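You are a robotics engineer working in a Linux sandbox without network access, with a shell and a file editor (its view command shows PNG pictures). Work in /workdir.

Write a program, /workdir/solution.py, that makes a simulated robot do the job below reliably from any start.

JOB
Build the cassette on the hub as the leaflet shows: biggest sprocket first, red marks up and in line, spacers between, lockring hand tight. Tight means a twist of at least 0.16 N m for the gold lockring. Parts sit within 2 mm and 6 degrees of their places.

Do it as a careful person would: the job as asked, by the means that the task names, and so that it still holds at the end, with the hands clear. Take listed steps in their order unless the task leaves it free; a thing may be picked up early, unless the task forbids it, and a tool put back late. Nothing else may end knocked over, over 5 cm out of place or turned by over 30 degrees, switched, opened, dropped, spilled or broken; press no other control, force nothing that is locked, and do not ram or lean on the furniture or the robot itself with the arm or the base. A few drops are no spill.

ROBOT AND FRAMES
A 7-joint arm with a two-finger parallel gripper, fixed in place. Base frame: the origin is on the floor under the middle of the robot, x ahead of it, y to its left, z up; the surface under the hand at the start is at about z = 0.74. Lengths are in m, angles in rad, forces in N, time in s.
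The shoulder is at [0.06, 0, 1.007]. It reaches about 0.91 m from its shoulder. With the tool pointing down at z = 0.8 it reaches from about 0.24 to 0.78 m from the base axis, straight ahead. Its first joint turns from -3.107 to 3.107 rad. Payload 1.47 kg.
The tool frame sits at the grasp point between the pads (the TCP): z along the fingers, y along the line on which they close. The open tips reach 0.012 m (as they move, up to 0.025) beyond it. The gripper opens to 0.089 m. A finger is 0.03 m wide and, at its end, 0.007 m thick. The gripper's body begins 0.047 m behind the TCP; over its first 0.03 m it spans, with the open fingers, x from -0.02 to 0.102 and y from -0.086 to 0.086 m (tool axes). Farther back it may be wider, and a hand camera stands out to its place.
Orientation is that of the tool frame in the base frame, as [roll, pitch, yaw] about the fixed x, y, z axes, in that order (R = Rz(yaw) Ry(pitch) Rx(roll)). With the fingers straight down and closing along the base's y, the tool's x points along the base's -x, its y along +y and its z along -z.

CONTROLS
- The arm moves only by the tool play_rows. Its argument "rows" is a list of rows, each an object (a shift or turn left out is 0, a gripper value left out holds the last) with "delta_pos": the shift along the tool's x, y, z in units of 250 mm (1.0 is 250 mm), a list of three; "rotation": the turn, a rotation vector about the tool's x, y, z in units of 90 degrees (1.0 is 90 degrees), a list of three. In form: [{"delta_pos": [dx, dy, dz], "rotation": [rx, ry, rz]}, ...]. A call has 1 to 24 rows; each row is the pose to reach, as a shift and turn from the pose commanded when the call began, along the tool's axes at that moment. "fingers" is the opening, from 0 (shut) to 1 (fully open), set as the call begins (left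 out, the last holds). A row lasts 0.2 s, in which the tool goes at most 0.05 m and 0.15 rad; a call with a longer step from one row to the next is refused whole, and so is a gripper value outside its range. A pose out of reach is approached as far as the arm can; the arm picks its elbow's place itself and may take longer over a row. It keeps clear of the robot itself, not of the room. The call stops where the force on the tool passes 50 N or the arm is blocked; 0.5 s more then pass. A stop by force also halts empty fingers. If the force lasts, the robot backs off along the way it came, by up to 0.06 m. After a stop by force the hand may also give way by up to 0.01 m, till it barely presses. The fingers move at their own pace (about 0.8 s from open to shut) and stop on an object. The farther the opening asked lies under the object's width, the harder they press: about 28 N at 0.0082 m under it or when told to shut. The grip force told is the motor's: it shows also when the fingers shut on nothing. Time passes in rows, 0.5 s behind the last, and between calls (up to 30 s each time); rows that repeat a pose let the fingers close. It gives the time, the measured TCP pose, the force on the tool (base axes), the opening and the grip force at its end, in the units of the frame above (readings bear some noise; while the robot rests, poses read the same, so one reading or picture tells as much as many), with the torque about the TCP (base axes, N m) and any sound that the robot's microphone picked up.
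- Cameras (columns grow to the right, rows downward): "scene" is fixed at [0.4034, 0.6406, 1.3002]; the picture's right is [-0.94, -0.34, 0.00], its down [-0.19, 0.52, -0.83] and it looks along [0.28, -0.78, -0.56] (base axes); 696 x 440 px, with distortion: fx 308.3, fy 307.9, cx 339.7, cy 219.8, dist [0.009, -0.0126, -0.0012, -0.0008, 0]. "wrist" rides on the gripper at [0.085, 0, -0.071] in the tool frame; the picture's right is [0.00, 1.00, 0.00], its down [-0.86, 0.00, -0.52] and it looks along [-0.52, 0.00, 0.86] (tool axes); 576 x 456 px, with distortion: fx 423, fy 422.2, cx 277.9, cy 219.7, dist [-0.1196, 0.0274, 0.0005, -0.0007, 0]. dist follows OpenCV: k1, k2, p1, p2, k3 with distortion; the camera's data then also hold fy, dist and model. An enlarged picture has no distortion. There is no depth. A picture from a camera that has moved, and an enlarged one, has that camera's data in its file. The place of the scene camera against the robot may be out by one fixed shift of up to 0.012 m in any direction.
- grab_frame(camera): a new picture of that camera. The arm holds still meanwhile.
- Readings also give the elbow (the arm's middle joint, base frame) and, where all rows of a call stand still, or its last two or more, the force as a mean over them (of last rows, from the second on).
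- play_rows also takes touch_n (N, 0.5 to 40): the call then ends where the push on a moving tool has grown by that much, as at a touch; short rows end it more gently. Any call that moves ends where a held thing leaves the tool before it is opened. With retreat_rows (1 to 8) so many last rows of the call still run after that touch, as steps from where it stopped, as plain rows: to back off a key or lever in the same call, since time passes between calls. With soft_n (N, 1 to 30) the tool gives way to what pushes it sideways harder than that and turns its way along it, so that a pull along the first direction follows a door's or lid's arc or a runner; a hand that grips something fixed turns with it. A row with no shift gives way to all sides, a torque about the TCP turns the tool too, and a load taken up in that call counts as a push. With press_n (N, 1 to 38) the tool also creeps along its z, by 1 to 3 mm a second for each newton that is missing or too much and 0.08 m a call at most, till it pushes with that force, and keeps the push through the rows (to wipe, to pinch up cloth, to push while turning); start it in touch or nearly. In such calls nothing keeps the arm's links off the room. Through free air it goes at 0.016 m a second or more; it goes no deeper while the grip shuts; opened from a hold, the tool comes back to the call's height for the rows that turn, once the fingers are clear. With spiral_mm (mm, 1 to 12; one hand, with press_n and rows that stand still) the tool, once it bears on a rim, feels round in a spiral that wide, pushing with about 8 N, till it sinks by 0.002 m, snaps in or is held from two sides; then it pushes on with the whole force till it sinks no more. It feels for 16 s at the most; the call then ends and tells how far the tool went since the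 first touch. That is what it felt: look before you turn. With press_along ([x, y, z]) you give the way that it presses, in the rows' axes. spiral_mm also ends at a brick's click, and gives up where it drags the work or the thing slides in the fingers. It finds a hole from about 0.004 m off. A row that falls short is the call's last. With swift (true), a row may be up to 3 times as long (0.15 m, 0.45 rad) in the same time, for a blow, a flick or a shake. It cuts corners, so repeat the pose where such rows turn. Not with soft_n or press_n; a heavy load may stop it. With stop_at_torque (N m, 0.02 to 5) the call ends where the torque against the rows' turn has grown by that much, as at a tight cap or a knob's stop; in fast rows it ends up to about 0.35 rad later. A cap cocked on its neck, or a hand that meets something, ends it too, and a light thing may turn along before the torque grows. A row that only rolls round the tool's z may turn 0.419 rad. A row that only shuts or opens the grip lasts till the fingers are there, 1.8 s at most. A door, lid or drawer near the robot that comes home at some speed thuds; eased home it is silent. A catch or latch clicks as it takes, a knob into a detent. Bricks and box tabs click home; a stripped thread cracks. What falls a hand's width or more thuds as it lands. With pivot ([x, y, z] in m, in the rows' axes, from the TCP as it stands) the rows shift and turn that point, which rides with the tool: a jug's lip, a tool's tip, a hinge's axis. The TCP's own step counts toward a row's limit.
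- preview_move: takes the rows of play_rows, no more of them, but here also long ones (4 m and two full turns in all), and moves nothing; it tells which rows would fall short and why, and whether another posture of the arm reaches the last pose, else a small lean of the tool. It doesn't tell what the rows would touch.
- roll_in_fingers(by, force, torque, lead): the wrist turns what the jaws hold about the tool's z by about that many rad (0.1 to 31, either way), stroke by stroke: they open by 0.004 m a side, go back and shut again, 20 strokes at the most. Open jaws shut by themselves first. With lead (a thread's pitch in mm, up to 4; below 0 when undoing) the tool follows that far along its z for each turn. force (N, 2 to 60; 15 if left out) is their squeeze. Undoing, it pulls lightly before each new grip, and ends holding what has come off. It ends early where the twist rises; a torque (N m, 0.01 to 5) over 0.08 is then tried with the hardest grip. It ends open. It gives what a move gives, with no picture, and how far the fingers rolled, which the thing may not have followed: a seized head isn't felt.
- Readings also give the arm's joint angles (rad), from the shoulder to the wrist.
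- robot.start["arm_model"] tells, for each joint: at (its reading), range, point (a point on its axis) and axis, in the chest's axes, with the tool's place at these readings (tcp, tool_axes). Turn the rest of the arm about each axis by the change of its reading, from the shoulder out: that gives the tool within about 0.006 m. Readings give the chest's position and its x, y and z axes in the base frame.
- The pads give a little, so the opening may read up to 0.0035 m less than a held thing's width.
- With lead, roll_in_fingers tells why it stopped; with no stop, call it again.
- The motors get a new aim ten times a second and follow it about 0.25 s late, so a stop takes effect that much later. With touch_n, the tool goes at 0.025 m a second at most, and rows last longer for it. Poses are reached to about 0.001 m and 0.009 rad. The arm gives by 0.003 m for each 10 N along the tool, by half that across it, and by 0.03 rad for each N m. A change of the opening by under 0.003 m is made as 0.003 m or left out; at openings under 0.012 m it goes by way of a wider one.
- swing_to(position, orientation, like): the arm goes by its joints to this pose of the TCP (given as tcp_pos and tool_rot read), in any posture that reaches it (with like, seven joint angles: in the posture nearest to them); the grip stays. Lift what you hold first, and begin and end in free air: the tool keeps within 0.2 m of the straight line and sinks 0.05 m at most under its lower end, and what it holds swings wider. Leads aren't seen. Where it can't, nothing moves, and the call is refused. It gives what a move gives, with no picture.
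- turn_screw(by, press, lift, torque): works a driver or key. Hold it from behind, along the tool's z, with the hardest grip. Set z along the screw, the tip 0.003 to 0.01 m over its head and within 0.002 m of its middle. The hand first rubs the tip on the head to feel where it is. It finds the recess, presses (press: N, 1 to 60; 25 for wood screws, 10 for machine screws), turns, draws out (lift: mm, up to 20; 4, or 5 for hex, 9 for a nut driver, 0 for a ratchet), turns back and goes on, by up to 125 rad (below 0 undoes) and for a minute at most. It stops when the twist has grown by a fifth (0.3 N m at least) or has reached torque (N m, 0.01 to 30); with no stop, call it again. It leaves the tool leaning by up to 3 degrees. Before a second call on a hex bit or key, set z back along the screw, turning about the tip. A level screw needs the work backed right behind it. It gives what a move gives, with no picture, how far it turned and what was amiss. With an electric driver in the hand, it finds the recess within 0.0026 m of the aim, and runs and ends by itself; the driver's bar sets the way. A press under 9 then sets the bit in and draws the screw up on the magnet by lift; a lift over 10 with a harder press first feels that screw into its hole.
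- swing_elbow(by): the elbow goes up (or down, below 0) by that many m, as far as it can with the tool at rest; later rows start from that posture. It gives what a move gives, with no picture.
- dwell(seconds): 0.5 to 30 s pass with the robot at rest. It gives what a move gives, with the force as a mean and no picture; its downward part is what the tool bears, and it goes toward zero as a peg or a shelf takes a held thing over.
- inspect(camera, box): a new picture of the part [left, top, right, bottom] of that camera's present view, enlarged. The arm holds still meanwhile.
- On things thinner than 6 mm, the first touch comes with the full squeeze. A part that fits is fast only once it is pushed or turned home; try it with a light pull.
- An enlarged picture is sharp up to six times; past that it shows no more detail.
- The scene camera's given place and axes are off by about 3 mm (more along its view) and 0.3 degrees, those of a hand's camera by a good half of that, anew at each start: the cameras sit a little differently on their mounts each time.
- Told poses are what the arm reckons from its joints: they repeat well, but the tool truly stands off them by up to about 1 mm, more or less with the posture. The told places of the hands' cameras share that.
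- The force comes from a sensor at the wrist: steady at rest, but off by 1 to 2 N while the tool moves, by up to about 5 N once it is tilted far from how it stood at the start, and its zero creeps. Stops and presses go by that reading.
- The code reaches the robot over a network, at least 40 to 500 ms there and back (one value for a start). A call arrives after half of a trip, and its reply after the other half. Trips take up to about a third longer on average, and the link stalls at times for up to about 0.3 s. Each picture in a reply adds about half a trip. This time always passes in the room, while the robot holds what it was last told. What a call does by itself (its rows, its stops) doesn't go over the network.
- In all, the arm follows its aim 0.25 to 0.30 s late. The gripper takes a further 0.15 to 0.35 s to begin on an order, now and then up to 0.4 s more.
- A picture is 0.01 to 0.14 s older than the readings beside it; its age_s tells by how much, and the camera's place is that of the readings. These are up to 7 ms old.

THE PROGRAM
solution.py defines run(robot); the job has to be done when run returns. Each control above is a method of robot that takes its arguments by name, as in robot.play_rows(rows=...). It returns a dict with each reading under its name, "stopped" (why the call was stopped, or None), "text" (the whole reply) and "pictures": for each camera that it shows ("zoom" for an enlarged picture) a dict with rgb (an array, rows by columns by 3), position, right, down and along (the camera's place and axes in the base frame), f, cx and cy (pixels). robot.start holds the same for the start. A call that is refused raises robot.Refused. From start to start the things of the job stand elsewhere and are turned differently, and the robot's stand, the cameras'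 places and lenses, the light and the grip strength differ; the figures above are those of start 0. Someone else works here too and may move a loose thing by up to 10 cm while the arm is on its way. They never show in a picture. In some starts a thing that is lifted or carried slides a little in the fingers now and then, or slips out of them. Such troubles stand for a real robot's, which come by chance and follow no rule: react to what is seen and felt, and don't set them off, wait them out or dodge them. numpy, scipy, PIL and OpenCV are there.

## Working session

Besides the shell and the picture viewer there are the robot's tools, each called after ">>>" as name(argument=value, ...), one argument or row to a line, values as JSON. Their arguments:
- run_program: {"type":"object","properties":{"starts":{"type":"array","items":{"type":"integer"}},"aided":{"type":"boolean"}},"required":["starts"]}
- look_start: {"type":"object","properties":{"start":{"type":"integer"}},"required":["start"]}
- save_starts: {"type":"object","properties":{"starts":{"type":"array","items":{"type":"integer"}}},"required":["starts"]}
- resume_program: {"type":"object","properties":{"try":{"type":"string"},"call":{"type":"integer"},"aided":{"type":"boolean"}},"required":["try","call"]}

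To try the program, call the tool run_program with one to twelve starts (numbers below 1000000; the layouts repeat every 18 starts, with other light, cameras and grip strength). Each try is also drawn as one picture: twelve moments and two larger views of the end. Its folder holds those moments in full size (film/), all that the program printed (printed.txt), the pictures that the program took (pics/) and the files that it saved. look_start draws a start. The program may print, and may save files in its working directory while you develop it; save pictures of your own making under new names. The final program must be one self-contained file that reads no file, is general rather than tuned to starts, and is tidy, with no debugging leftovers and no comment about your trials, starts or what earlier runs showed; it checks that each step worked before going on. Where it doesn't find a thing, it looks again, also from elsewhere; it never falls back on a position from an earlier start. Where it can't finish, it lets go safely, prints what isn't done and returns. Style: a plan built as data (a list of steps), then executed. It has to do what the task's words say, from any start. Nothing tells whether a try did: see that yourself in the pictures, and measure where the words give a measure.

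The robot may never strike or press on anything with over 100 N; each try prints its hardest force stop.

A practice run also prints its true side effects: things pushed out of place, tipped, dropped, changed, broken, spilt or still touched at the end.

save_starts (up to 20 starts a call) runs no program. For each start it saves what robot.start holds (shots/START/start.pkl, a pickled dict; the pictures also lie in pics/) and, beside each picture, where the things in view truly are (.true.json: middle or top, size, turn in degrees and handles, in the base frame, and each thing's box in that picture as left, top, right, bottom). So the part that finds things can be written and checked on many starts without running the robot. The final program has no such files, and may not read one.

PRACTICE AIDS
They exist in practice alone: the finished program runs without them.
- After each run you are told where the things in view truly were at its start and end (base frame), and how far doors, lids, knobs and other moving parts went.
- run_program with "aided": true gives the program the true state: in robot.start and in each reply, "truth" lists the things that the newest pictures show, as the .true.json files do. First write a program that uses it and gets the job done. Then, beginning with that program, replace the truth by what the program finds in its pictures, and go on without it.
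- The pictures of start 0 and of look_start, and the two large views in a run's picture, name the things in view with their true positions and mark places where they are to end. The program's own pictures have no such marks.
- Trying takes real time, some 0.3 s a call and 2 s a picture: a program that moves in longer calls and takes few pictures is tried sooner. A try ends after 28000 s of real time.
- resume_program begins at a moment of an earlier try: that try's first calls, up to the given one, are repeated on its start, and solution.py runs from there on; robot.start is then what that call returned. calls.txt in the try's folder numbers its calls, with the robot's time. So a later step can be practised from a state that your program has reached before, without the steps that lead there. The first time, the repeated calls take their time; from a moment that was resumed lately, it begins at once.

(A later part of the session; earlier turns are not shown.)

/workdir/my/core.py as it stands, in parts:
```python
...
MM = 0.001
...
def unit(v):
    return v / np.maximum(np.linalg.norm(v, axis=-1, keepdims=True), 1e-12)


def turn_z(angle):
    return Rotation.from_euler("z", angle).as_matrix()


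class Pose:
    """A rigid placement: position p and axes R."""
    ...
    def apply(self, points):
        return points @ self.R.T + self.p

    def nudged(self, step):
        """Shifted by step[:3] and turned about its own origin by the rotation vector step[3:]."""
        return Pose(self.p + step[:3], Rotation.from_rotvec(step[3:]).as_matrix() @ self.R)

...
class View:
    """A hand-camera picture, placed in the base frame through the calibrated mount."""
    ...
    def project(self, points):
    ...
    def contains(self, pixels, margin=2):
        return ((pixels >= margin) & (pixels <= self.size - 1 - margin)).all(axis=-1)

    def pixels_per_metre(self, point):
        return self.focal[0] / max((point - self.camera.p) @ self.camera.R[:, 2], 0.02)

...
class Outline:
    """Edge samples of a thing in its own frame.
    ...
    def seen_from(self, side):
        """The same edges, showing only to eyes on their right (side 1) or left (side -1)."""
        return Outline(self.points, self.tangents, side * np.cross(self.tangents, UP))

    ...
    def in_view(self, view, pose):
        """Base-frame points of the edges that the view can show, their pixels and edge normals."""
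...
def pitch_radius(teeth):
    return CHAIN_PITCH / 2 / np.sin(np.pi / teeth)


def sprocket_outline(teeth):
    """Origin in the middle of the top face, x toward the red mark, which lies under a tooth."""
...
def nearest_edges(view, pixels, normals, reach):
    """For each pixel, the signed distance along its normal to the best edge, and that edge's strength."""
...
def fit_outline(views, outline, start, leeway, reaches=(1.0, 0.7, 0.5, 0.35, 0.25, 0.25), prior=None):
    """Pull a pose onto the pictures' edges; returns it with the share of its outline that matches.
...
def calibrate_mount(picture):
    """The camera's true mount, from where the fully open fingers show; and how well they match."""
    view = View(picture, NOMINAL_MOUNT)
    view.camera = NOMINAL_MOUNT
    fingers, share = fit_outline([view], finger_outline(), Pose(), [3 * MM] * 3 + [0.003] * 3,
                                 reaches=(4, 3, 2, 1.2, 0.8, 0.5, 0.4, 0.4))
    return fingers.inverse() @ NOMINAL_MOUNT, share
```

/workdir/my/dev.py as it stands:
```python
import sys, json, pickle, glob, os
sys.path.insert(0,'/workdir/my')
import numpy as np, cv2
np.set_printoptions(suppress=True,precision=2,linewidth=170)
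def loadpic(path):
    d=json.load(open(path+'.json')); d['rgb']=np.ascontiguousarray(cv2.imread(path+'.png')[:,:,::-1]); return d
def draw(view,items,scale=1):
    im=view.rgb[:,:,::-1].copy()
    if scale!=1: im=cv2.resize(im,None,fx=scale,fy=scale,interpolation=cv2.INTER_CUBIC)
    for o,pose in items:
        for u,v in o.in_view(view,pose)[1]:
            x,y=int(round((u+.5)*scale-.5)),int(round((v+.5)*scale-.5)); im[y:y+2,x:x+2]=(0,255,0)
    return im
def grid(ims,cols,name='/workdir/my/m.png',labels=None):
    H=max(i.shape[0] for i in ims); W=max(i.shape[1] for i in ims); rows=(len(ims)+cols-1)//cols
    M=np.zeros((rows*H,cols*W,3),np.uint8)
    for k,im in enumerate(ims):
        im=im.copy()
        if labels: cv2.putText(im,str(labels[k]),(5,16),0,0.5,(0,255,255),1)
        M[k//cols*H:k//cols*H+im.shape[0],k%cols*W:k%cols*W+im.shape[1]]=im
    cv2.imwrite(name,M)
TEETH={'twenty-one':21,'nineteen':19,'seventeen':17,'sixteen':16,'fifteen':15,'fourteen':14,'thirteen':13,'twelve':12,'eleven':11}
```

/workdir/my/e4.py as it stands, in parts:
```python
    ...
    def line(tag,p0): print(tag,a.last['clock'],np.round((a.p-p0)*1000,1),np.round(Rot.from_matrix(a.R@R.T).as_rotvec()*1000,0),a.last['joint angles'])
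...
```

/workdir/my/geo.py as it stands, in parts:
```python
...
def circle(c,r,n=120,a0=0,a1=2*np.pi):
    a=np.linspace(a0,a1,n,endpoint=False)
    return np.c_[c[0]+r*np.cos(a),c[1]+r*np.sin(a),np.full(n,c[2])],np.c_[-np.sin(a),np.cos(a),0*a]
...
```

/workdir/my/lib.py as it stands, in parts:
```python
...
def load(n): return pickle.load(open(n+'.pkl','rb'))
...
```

View /workdir/my/m.png

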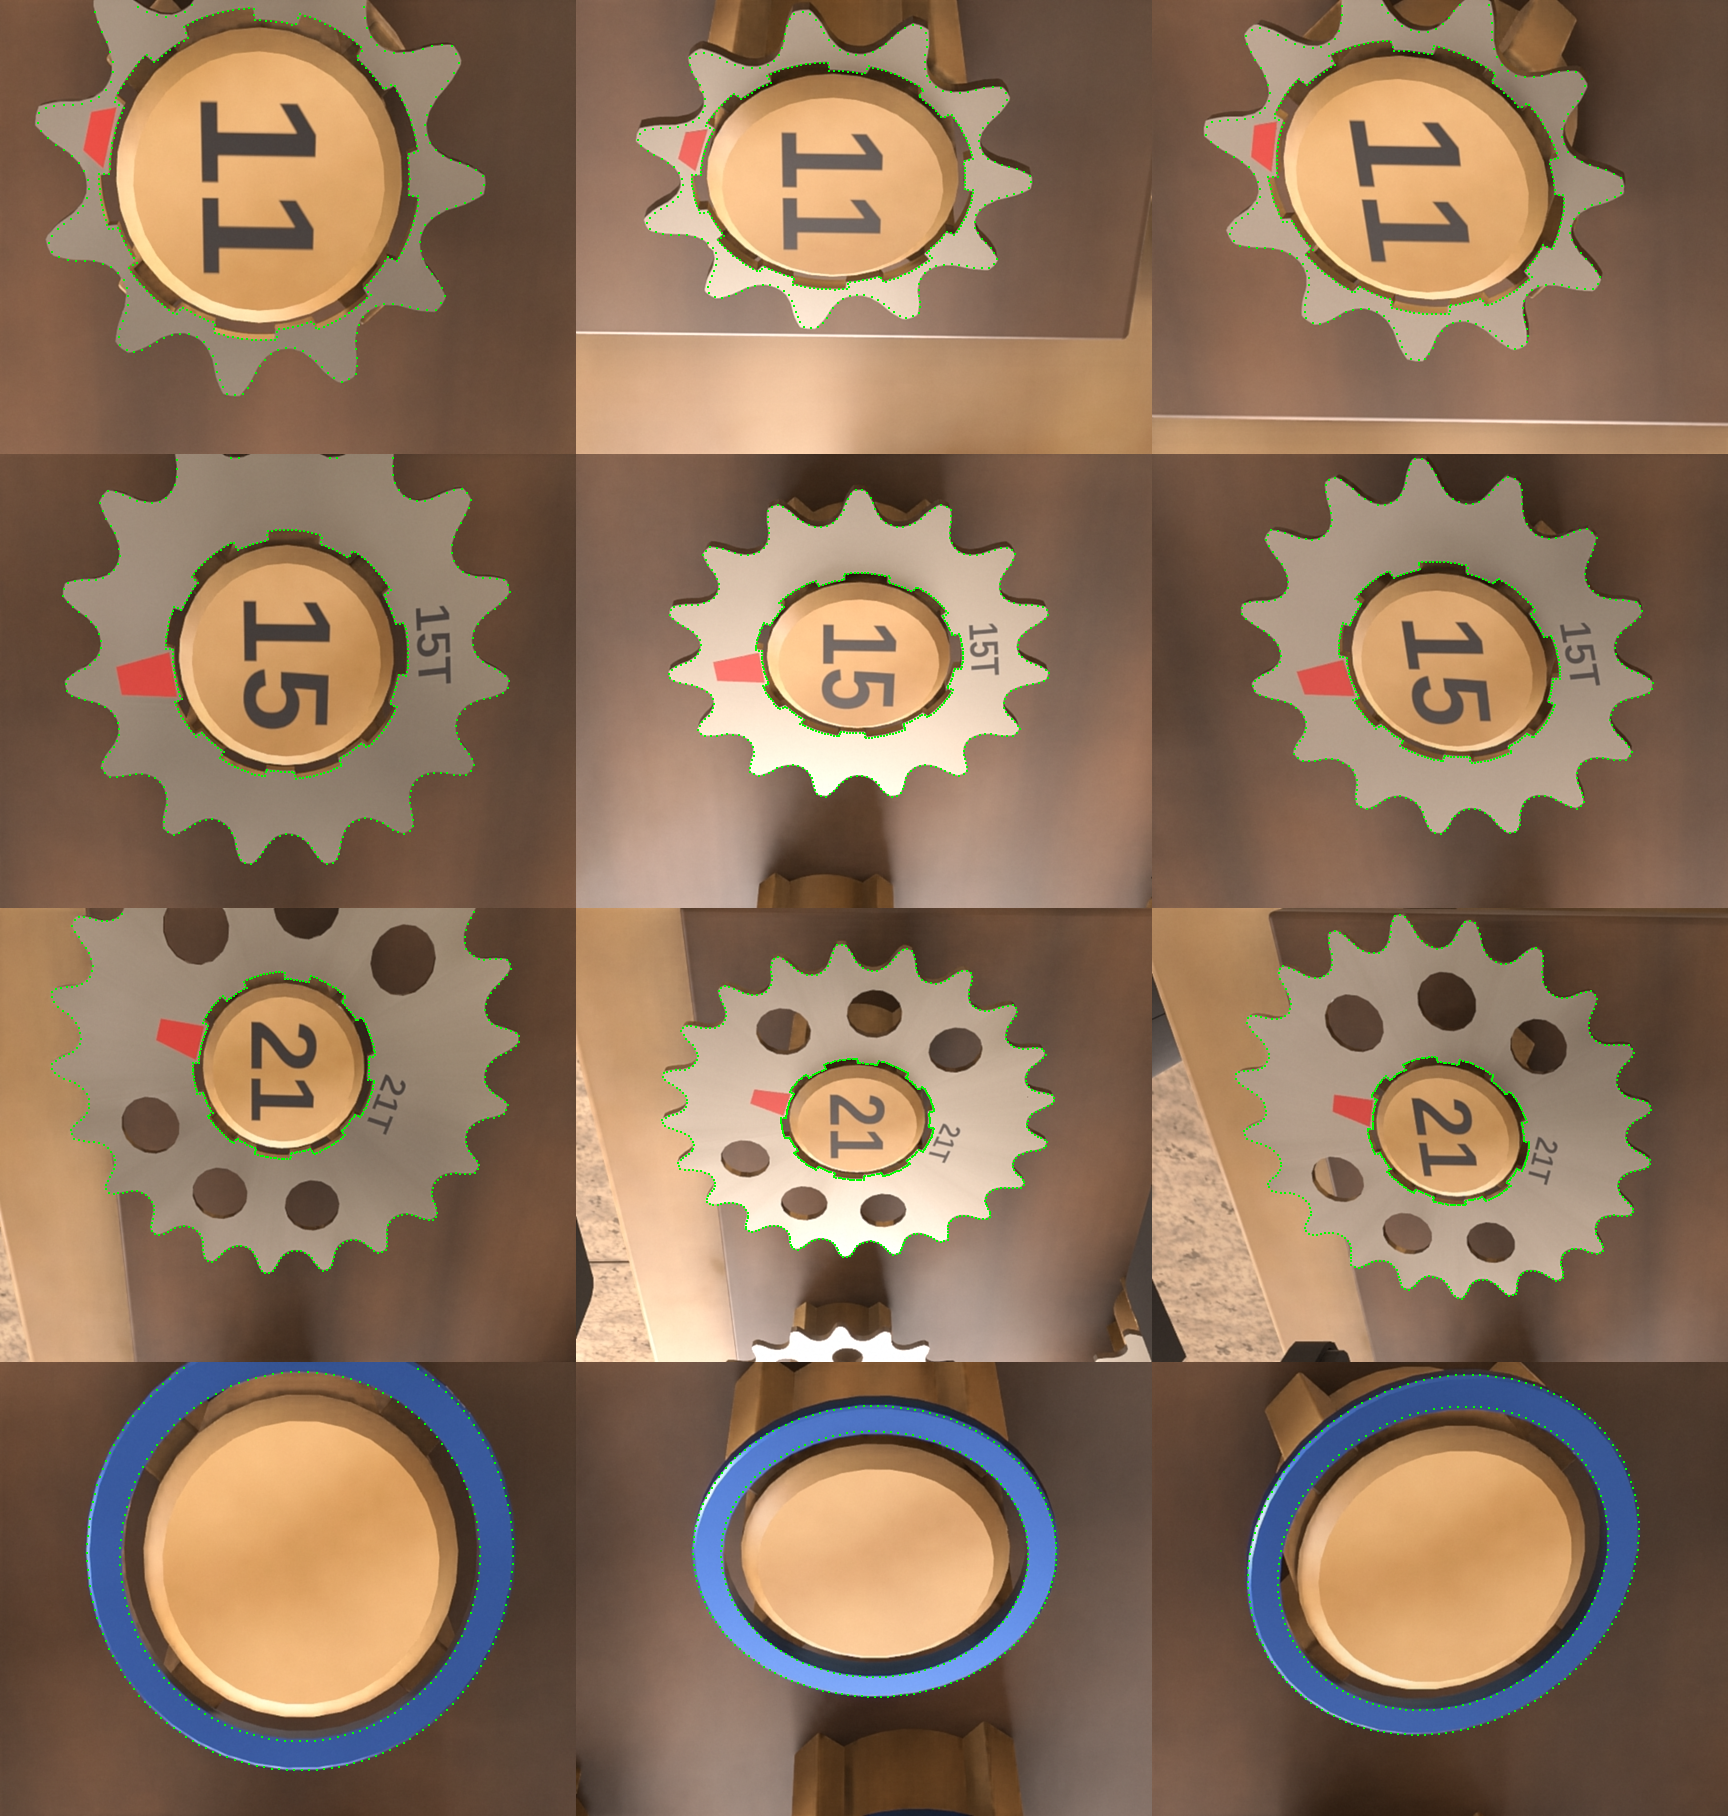

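```bash
cd /workdir/my; cat > g7.py <<'EOF'
from dev import *
from core import *
R='/workdir/runs/005_start0/'
ld=lambda n:pickle.load(open(R+n+'.pkl','rb'))
mount,_=calibrate_mount(ld('fing100'))
out=np.full((1200,1800,3),255,np.uint8); row=0
for nm,N,c,yaw in (('s11',11,[0.5128,-0.1747,0.7755],163.3),('s15',15,[0.426,-0.0755,0.7758],-173.9)):
    o=sprocket_outline(N)
    for i in range(3):
        v=View(ld(f'{nm}{i}'),mount)
        P,sh=fit_outline([v],o,Pose(c,turn_z(np.radians(yaw))),[.01]*3+[.02,.02,.1],reaches=(1,.7,.5,.35,.25,.25))
        v=View(ld(f'{nm}{i}z'),mount)
        P2,sh=fit_outline([v],o,P,[.01]*3+[.02,.02,.1],reaches=(.7,.5,.35,.25,.25))
        print(nm,i,P.p*1000,P2.p*1000,np.degrees([P.yaw,P2.yaw]),sh)
        pts,px,n=o.in_view(v,P2); s=v.pixels_per_metre(P.p)
        d,st=nearest_edges(v,px,n,0.0006*s)
        a=np.degrees(np.arctan2(pts[:,1],pts[:,0]))%360; r=np.hypot(pts[:,0],pts[:,1])
        y0=100+200*row; row+=1; cv2.line(out,(0,y0),(1800,y0),(200,200,200))
        for k in (-1,1): cv2.line(out,(0,y0+k*40),(1800,y0+k*40),(230,230,230))
        for aa,rr,dd in zip(a,r,d/s*1000): cv2.circle(out,(int(aa*5),int(y0+dd*200)),2,(0,0,255) if rr>0.0177 else (255,0,0) if rr>0.0175 else (0,160,0) if rr<0.01645 else (0,0,0),-1)
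cv2.imwrite('m.png',out)
EOF
python3 g7.py
```

```text
s11 0 [ 513.06 -174.71  775.62] [ 513.06 -175.02  774.23] [163.27 163.67] 0.6910796165466309
s11 1 [ 512.54 -174.51  775.54] [ 512.71 -175.54  774.35] [163.32 163.79] 0.6775459051132202
s11 2 [ 512.82 -174.37  775.49] [ 512.54 -175.07  774.2 ] [163.28 163.73] 0.6906147003173828
s15 0 [426.05 -75.7  775.95] [426.26 -75.76 775.91] [-173.98 -173.97] 0.8590165376663208
s15 1 [425.66 -75.2  776.  ] [425.73 -75.52 775.82] [-173.97 -173.98] 0.7683168053627014
s15 2 [426.23 -75.17 775.73] [426.22 -75.34 775.56] [-173.96 -174.01] 0.8222846984863281
```

View /workdir/my/m.png

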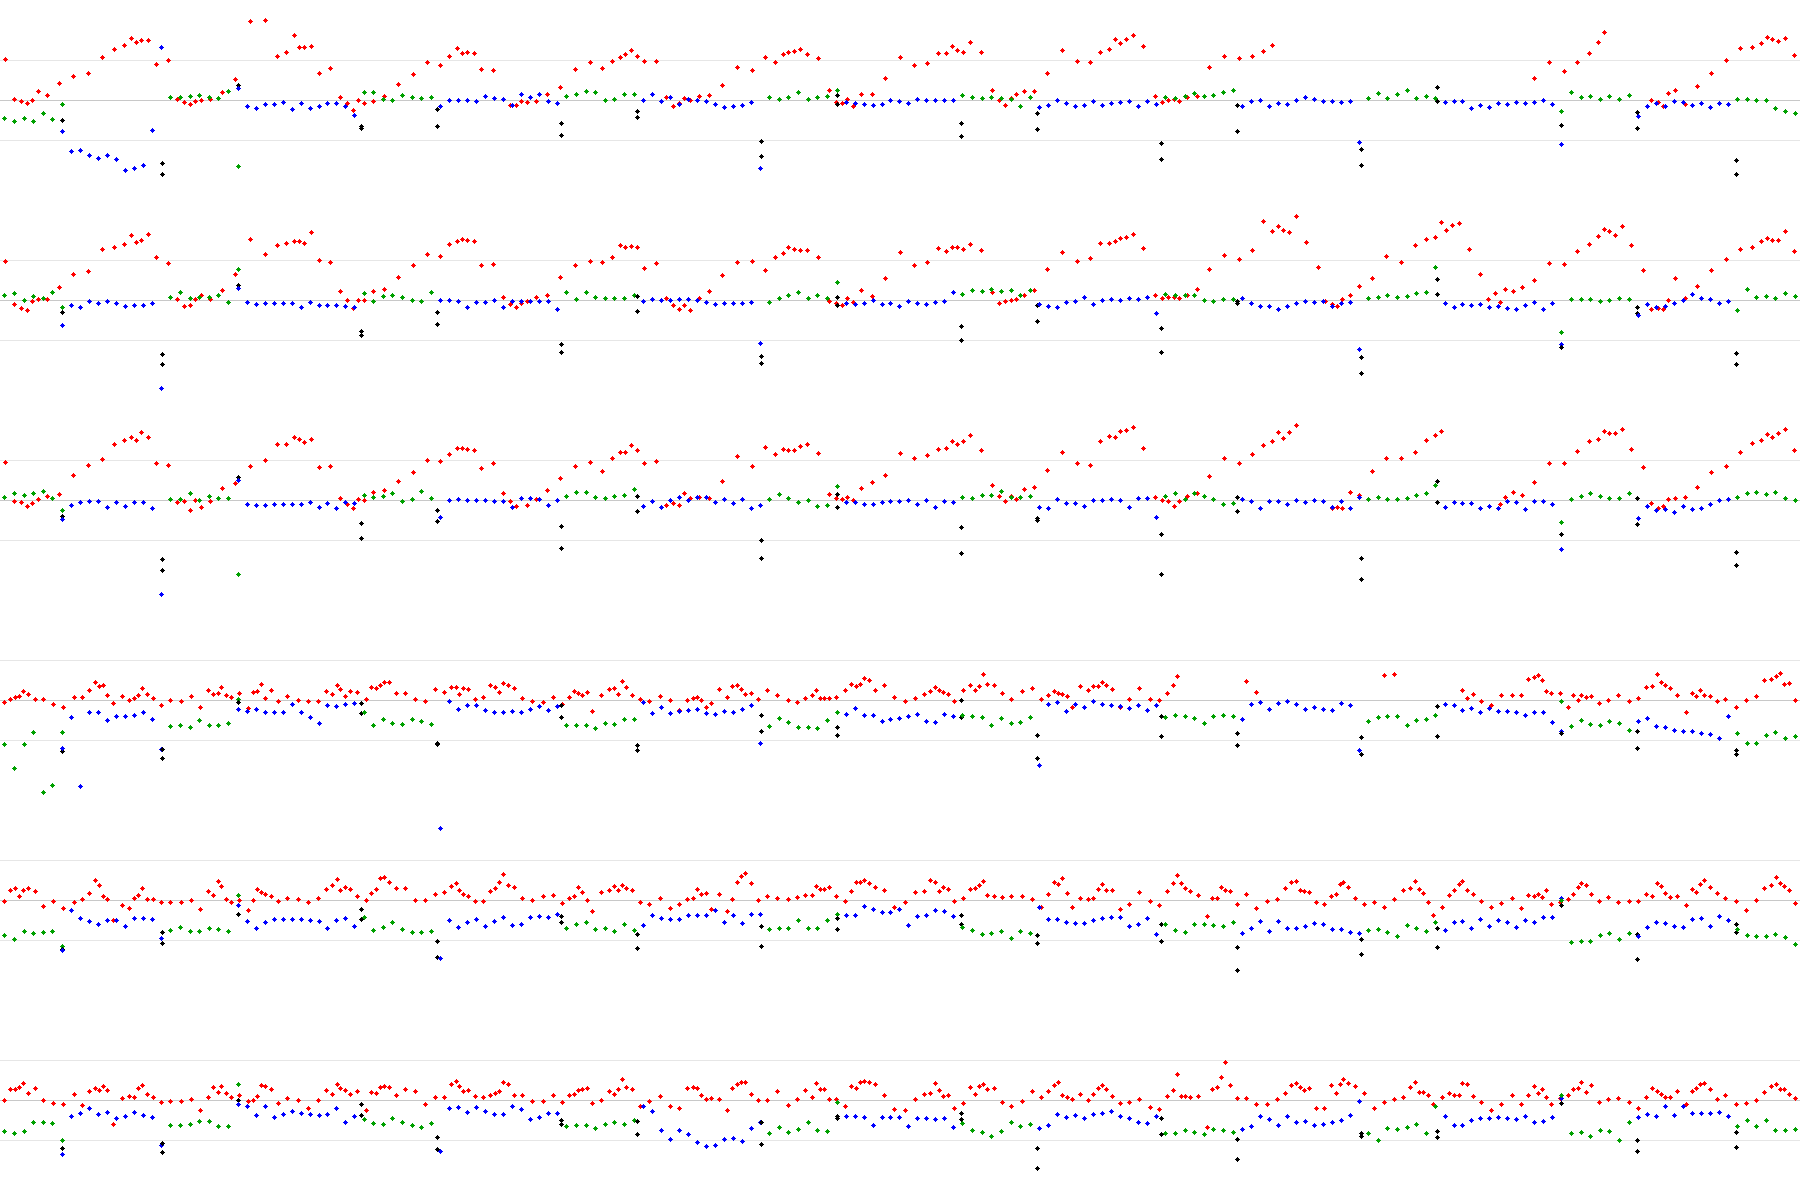

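```bash
cd /workdir/my; cat > bundle.py <<'EOF'
from dev import *
from core import *
from scipy.optimize import least_squares
def bundle(groups, build, g0, reaches=(0.6,0.45,0.35,0.25,0.2,0.2), tie=None, gsig=None):
    """groups: list of (view, key, pose). build(g,key)->points,tangents[,faces] with a fixed count. Own shift per view (tied by tie mm), own yaw."""
    g=np.array(g0,float); n=len(g); X=np.zeros((len(groups),6)); keys=sorted({id(p) for _,_,p in groups})
    for reach in reaches:
        E=[]
        for (v,k,P),x in zip(groups,X):
            o=build(g,k); Q=P.nudged(x*MM); pts=Q.apply(o.points); px=v.project(pts); t=unit(v.project(pts+1e-5*o.tangents@Q.R.T)-px); nr=np.c_[t[:,1],-t[:,0]]
            facing=((o.faces@Q.R.T)*unit(v.camera.p-pts)).sum(1); keep=v.contains(px)&((facing>0.05)|~o.faces.any(1))
            s=v.pixels_per_metre(Q.p); d,st=nearest_edges(v,px,nr,max(1.5,reach*MM*s))
            E.append((px+d[:,None]*nr,nr,keep&(st>3),s))
        def res(z):
            g=z[:n]; X=z[n:].reshape(-1,6); r=[]; cache={}
            for (v,k,P),x,(e,nr,ok,s) in zip(groups,X,E):
                if k not in cache: cache[k]=build(g,k).points
                r.append((((v.project(P.nudged(x*MM).apply(cache[k]))-e)*nr).sum(1)/s/MM)[ok])
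            return np.concatenate(r)
        def full(z):
            r=res(z); c=reach/4; r=np.sign(r)*c*np.sqrt(np.log1p((r/c)**2))/0.1
            X=z[n:].reshape(-1,6); pr=[X[:,3:5].ravel()/3,X[:,5]/100,X[:,:3].ravel()/20]
            if tie:
                for kk in keys:
                    m=np.array([id(p)==kk for _,_,p in groups]); pr.append((X[m,:3]-X[m,:3].mean(0)).ravel()/tie)
            if gsig is not None: pr.append((z[:n]-g0)/gsig)
            return np.concatenate([r]+pr)
        z=least_squares(full,np.r_[g,X.ravel()],max_nfev=12,diff_step=None).x; g=z[:n]; X=z[n:].reshape(-1,6)
    r=res(z)
    return g,[P.nudged(x*MM) for (_,_,P),x in zip(groups,X)],np.median(abs(r))
def curve(a,r,z,side=0):
    a=np.asarray(a,float); r=np.broadcast_to(r,a.shape)*MM
    P=np.c_[r*np.cos(a),r*np.sin(a),np.broadcast_to(z,a.shape)*MM]; return P
def ring(r,z,n=100,side=0):
    a=np.linspace(0,2*np.pi,n,endpoint=False); o=Outline(curve(a,r,z),np.c_[-np.sin(a),np.cos(a),0*a]); return o.seen_from(side) if side else o
def splines(ri,ro,hw,hm,z):
    P=[];T=[]
    for k in range(9):
        w=hm if k==0 else hw; w2=hm if k==8 else hw
        for a,r in ((np.radians(40*k+np.linspace(-w+1.2,w-1.2,7)),ri),(np.radians(40*k+np.linspace(w+1.2,40-w2-1.2,9)),ro)):
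            P.append(curve(a,r,z)); T.append(np.c_[-np.sin(a),np.cos(a),0*a])
        for a,s in ((40*k+w,1),(40*k+40-w2,-1)):
            a=np.radians([a,a]); P.append(curve(a,ri+(ro-ri)*np.array([.35,.65]),z)); T.append(s*np.c_[np.cos(a),np.sin(a),0*a])
    return Outline(np.vstack(P),np.vstack(T))
EOF
cat > g8.py <<'EOF'
from bundle import *
R='/workdir/runs/005_start0/'
ld=lambda n:pickle.load(open(R+n+'.pkl','rb'))
mount,_=calibrate_mount(ld('fing100'))
U=np.array([0,0.062,0.11,0.158,0.2,0.24,0.3,0.39,0.5])
def spr(g,N):
    H=np.r_[2.0,g[:8]]; u=np.array([0,.04,.08,.1,.125,.145,.17,.19,.22,.27,.33,.36,.42,.47]); u=np.r_[-u[1:],u]
    f=lambda u:curve(((u[None]+np.arange(N)[:,None])*2*np.pi/N).ravel(),np.tile(pitch_radius(N)/MM+np.interp(abs(u),U,H),N),0)
    return Outline(f(u),unit(f(u+1e-4)-f(u-1e-4)))+splines(*g[8:12],0)
G=[]
for nm,N,c,yaw in (('s11',11,[0.5128,-0.1747,0.7755],163.3),('s15',15,[0.426,-0.0755,0.7758],-173.97),('s21',21,[0.3252,0.0235,0.7762],162.4)):
    for i in range(3):
        v=View(ld(f'{nm}{i}'),mount)
        P,sh=fit_outline([v],sprocket_outline(N),Pose(c,turn_z(np.radians(yaw))),[.01]*3+[.002,.002,.1],reaches=(1,.7,.5,.35,.25,.25))
        G.append((View(ld(f'{nm}{i}z'),mount),N,P))
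g,P,m=bundle(G,spr,[2.0,1.1,0,-1.3,-2.1,-2.92,-3.6,-3.85,16.3,17.45,8,13]); print(g,m)
for p in P: print(p.p*1000,np.degrees(p.yaw).round(2),np.degrees(p.R[:2,2]))
ims=[]
# spacer
def spa(g,k): return ring(g[0],0)+ring(g[1],0,side=1)+ring(g[2],0,side=-1)+ring(g[3],-g[4],side=1)+ring(g[0],-g[4],side=-1)
P0=Pose([0.3636,-0.3167,0.7709]); G=[(View(ld(f'sp{i}z'),mount),0,P0) for i in range(3)]
g,P,m=bundle(G,spa,[17.5,20.6,20.75,20.75,2.56],tie=0.15,reaches=(.8,.6,.45,.35,.25,.2,.2)); print('spacer',g,m)
for p in P: print(p.p*1000,np.degrees(p.R[:2,2]))
ims+=[draw(v,[(spa(g,0),p)]) for (v,_,_),p in zip(G,P)]
# lockring
def lock(g,k): return ring(g[0],0)+ring(g[1],-g[2])+ring(g[3],0)+ring(g[4],-g[5])+ring(g[1],-g[6],side=-1)
P0=Pose([0.4397,-0.4395,0.7605]); G=[(View(ld(f'lock{i}z'),mount),0,P0) for i in range(3)]
o=ring(10,-.5)+ring(17.7,-.3)
P0,sh=fit_outline([v for v,_,_ in G],o,P0,[.01]*3+[.001]*3,reaches=(4,3,2,1.5,1,.7,.5)); print(P0.p,sh); G=[(v,0,P0) for v,_,_ in G]
g,P,m=bundle(G,lock,[10.5,10,.5,17.4,17.8,.4,12],tie=0.15,reaches=(.6,.45,.35,.25,.2,.2)); print('lock',g,m)
for p in P: print(p.p*1000,np.degrees(p.R[:2,2]))
ims+=[draw(v,[(lock(g,0),p)]) for (v,_,_),p in zip(G,P)]
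def hub(g,k): return ring(g[0],g[1],50)+ring(g[2],g[3],70)+ring(g[4],g[5],70)+ring(g[6],0)+splines(g[7],g[8],g[9],g[10],-g[11])+splines(g[12],g[13],g[14],g[15],0)
G=[]
for i in range(1,6):
    v=View(ld(f'hub{i}z'),mount)
    P0,sh=fit_outline([v],ring(5,12.8,50)+ring(7.7,8.8,70)+ring(15.25,0),Pose([0.5538,-0.3372,0.8558],turn_z(np.pi)),[.002]*3+[.001]*3,reaches=(1.5,1,.7,.5,.35)); print(i,P0.p*1000,sh)
    G.append((v,0,P0))
g,P,m=bundle(G,hub,[5,12.8,7.7,8.8,8.5,8,15.25,16.1,17.2,10,15,.6,15.7,16.7,11.5,16.5],reaches=(.45,.35,.25,.2,.2),gsig=np.r_[[9]*6,0.001,[9]*9]); print('hub',g,m)
for p in P: print(p.p*1000,np.degrees(p.yaw).round(2),np.degrees(p.R[:2,2]))
ims+=[draw(v,[(hub(g,0),p)]) for (v,_,_),p in zip(G,P)]
grid(ims,3)
EOF
time python3 g8.py
```

```text
[ 1.97  1.18  0.09 -1.09 -2.01 -2.92 -3.62 -3.86 16.26 17.42  8.12 13.33] 0.01979405204307973
[ 513.09 -174.76  775.42] 163.29 [ 0.09 -0.15]
[ 512.75 -174.64  775.55] 163.28 [ 0.16 -0.18]
[ 512.91 -174.54  775.45] 163.28 [ 0.22 -0.16]
[426.27 -75.71 775.97] -173.98 [ 0.16 -0.2 ]
[425.74 -75.48 775.89] -173.97 [ 0.18 -0.18]
[426.21 -75.33 775.57] -173.98 [ 0.2  -0.17]
[325.43  23.44 776.06] 162.38 [ 0.08 -0.2 ]
[325.02  23.47 776.25] 162.38 [ 0.14 -0.17]
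[325.14  23.61 776.22] 162.37 [ 0.16 -0.21]
spacer [17.54 21.19 20.94 20.95  2.45] 0.028526461284855094
[ 363.81 -317.24  770.06] [ 0.04 -0.11]
[ 363.91 -317.32  770.07] [ 0.16 -0.27]
[ 363.71 -317.18  769.97] [ 0.17 -0.17]
[ 0.44 -0.44  0.76] 0.17594041822385464
lock [11.52 10.78 -0.91 18.95 19.02  0.28 11.59] 0.07135111000721839
[ 439.62 -438.54  759.48] [0.03 0.08]
[ 439.38 -438.57  759.52] [-0.18 -0.13]
[ 439.47 -438.75  759.54] [-0.06  0.09]
1 [ 553.96 -337.54  856.36] 0.5689742565155029
2 [ 554.11 -337.39  855.27] 0.6437453031539917
3 [ 554.58 -338.25  855.13] 0.6906924247741699
4 [ 554.4  -337.53  855.38] 0.6256134162744885
5 [ 554.   -337.88  855.02] 0.44487759470939636
hub [ 5.08 12.08  7.55  8.07  8.61  7.04 15.25 16.22 17.46  9.82 14.78  0.91 15.71 16.52 12.46 17.42] 0.017360664626220393
[ 554.01 -338.56  855.34] -179.95 [ 0.2  -0.08]
[ 554.05 -337.43  855.17] -179.99 [ 0.24 -0.11]
[ 554.61 -338.27  855.15] -179.96 [ 0.24 -0.14]
[ 554.41 -337.52  855.4 ] -179.97 [ 0.25 -0.16]
[ 553.93 -338.12  855.27] -179.99 [ 0.24 -0.11]
real	0m52.110s
user	0m54.040s
sys	0m0.433s
```

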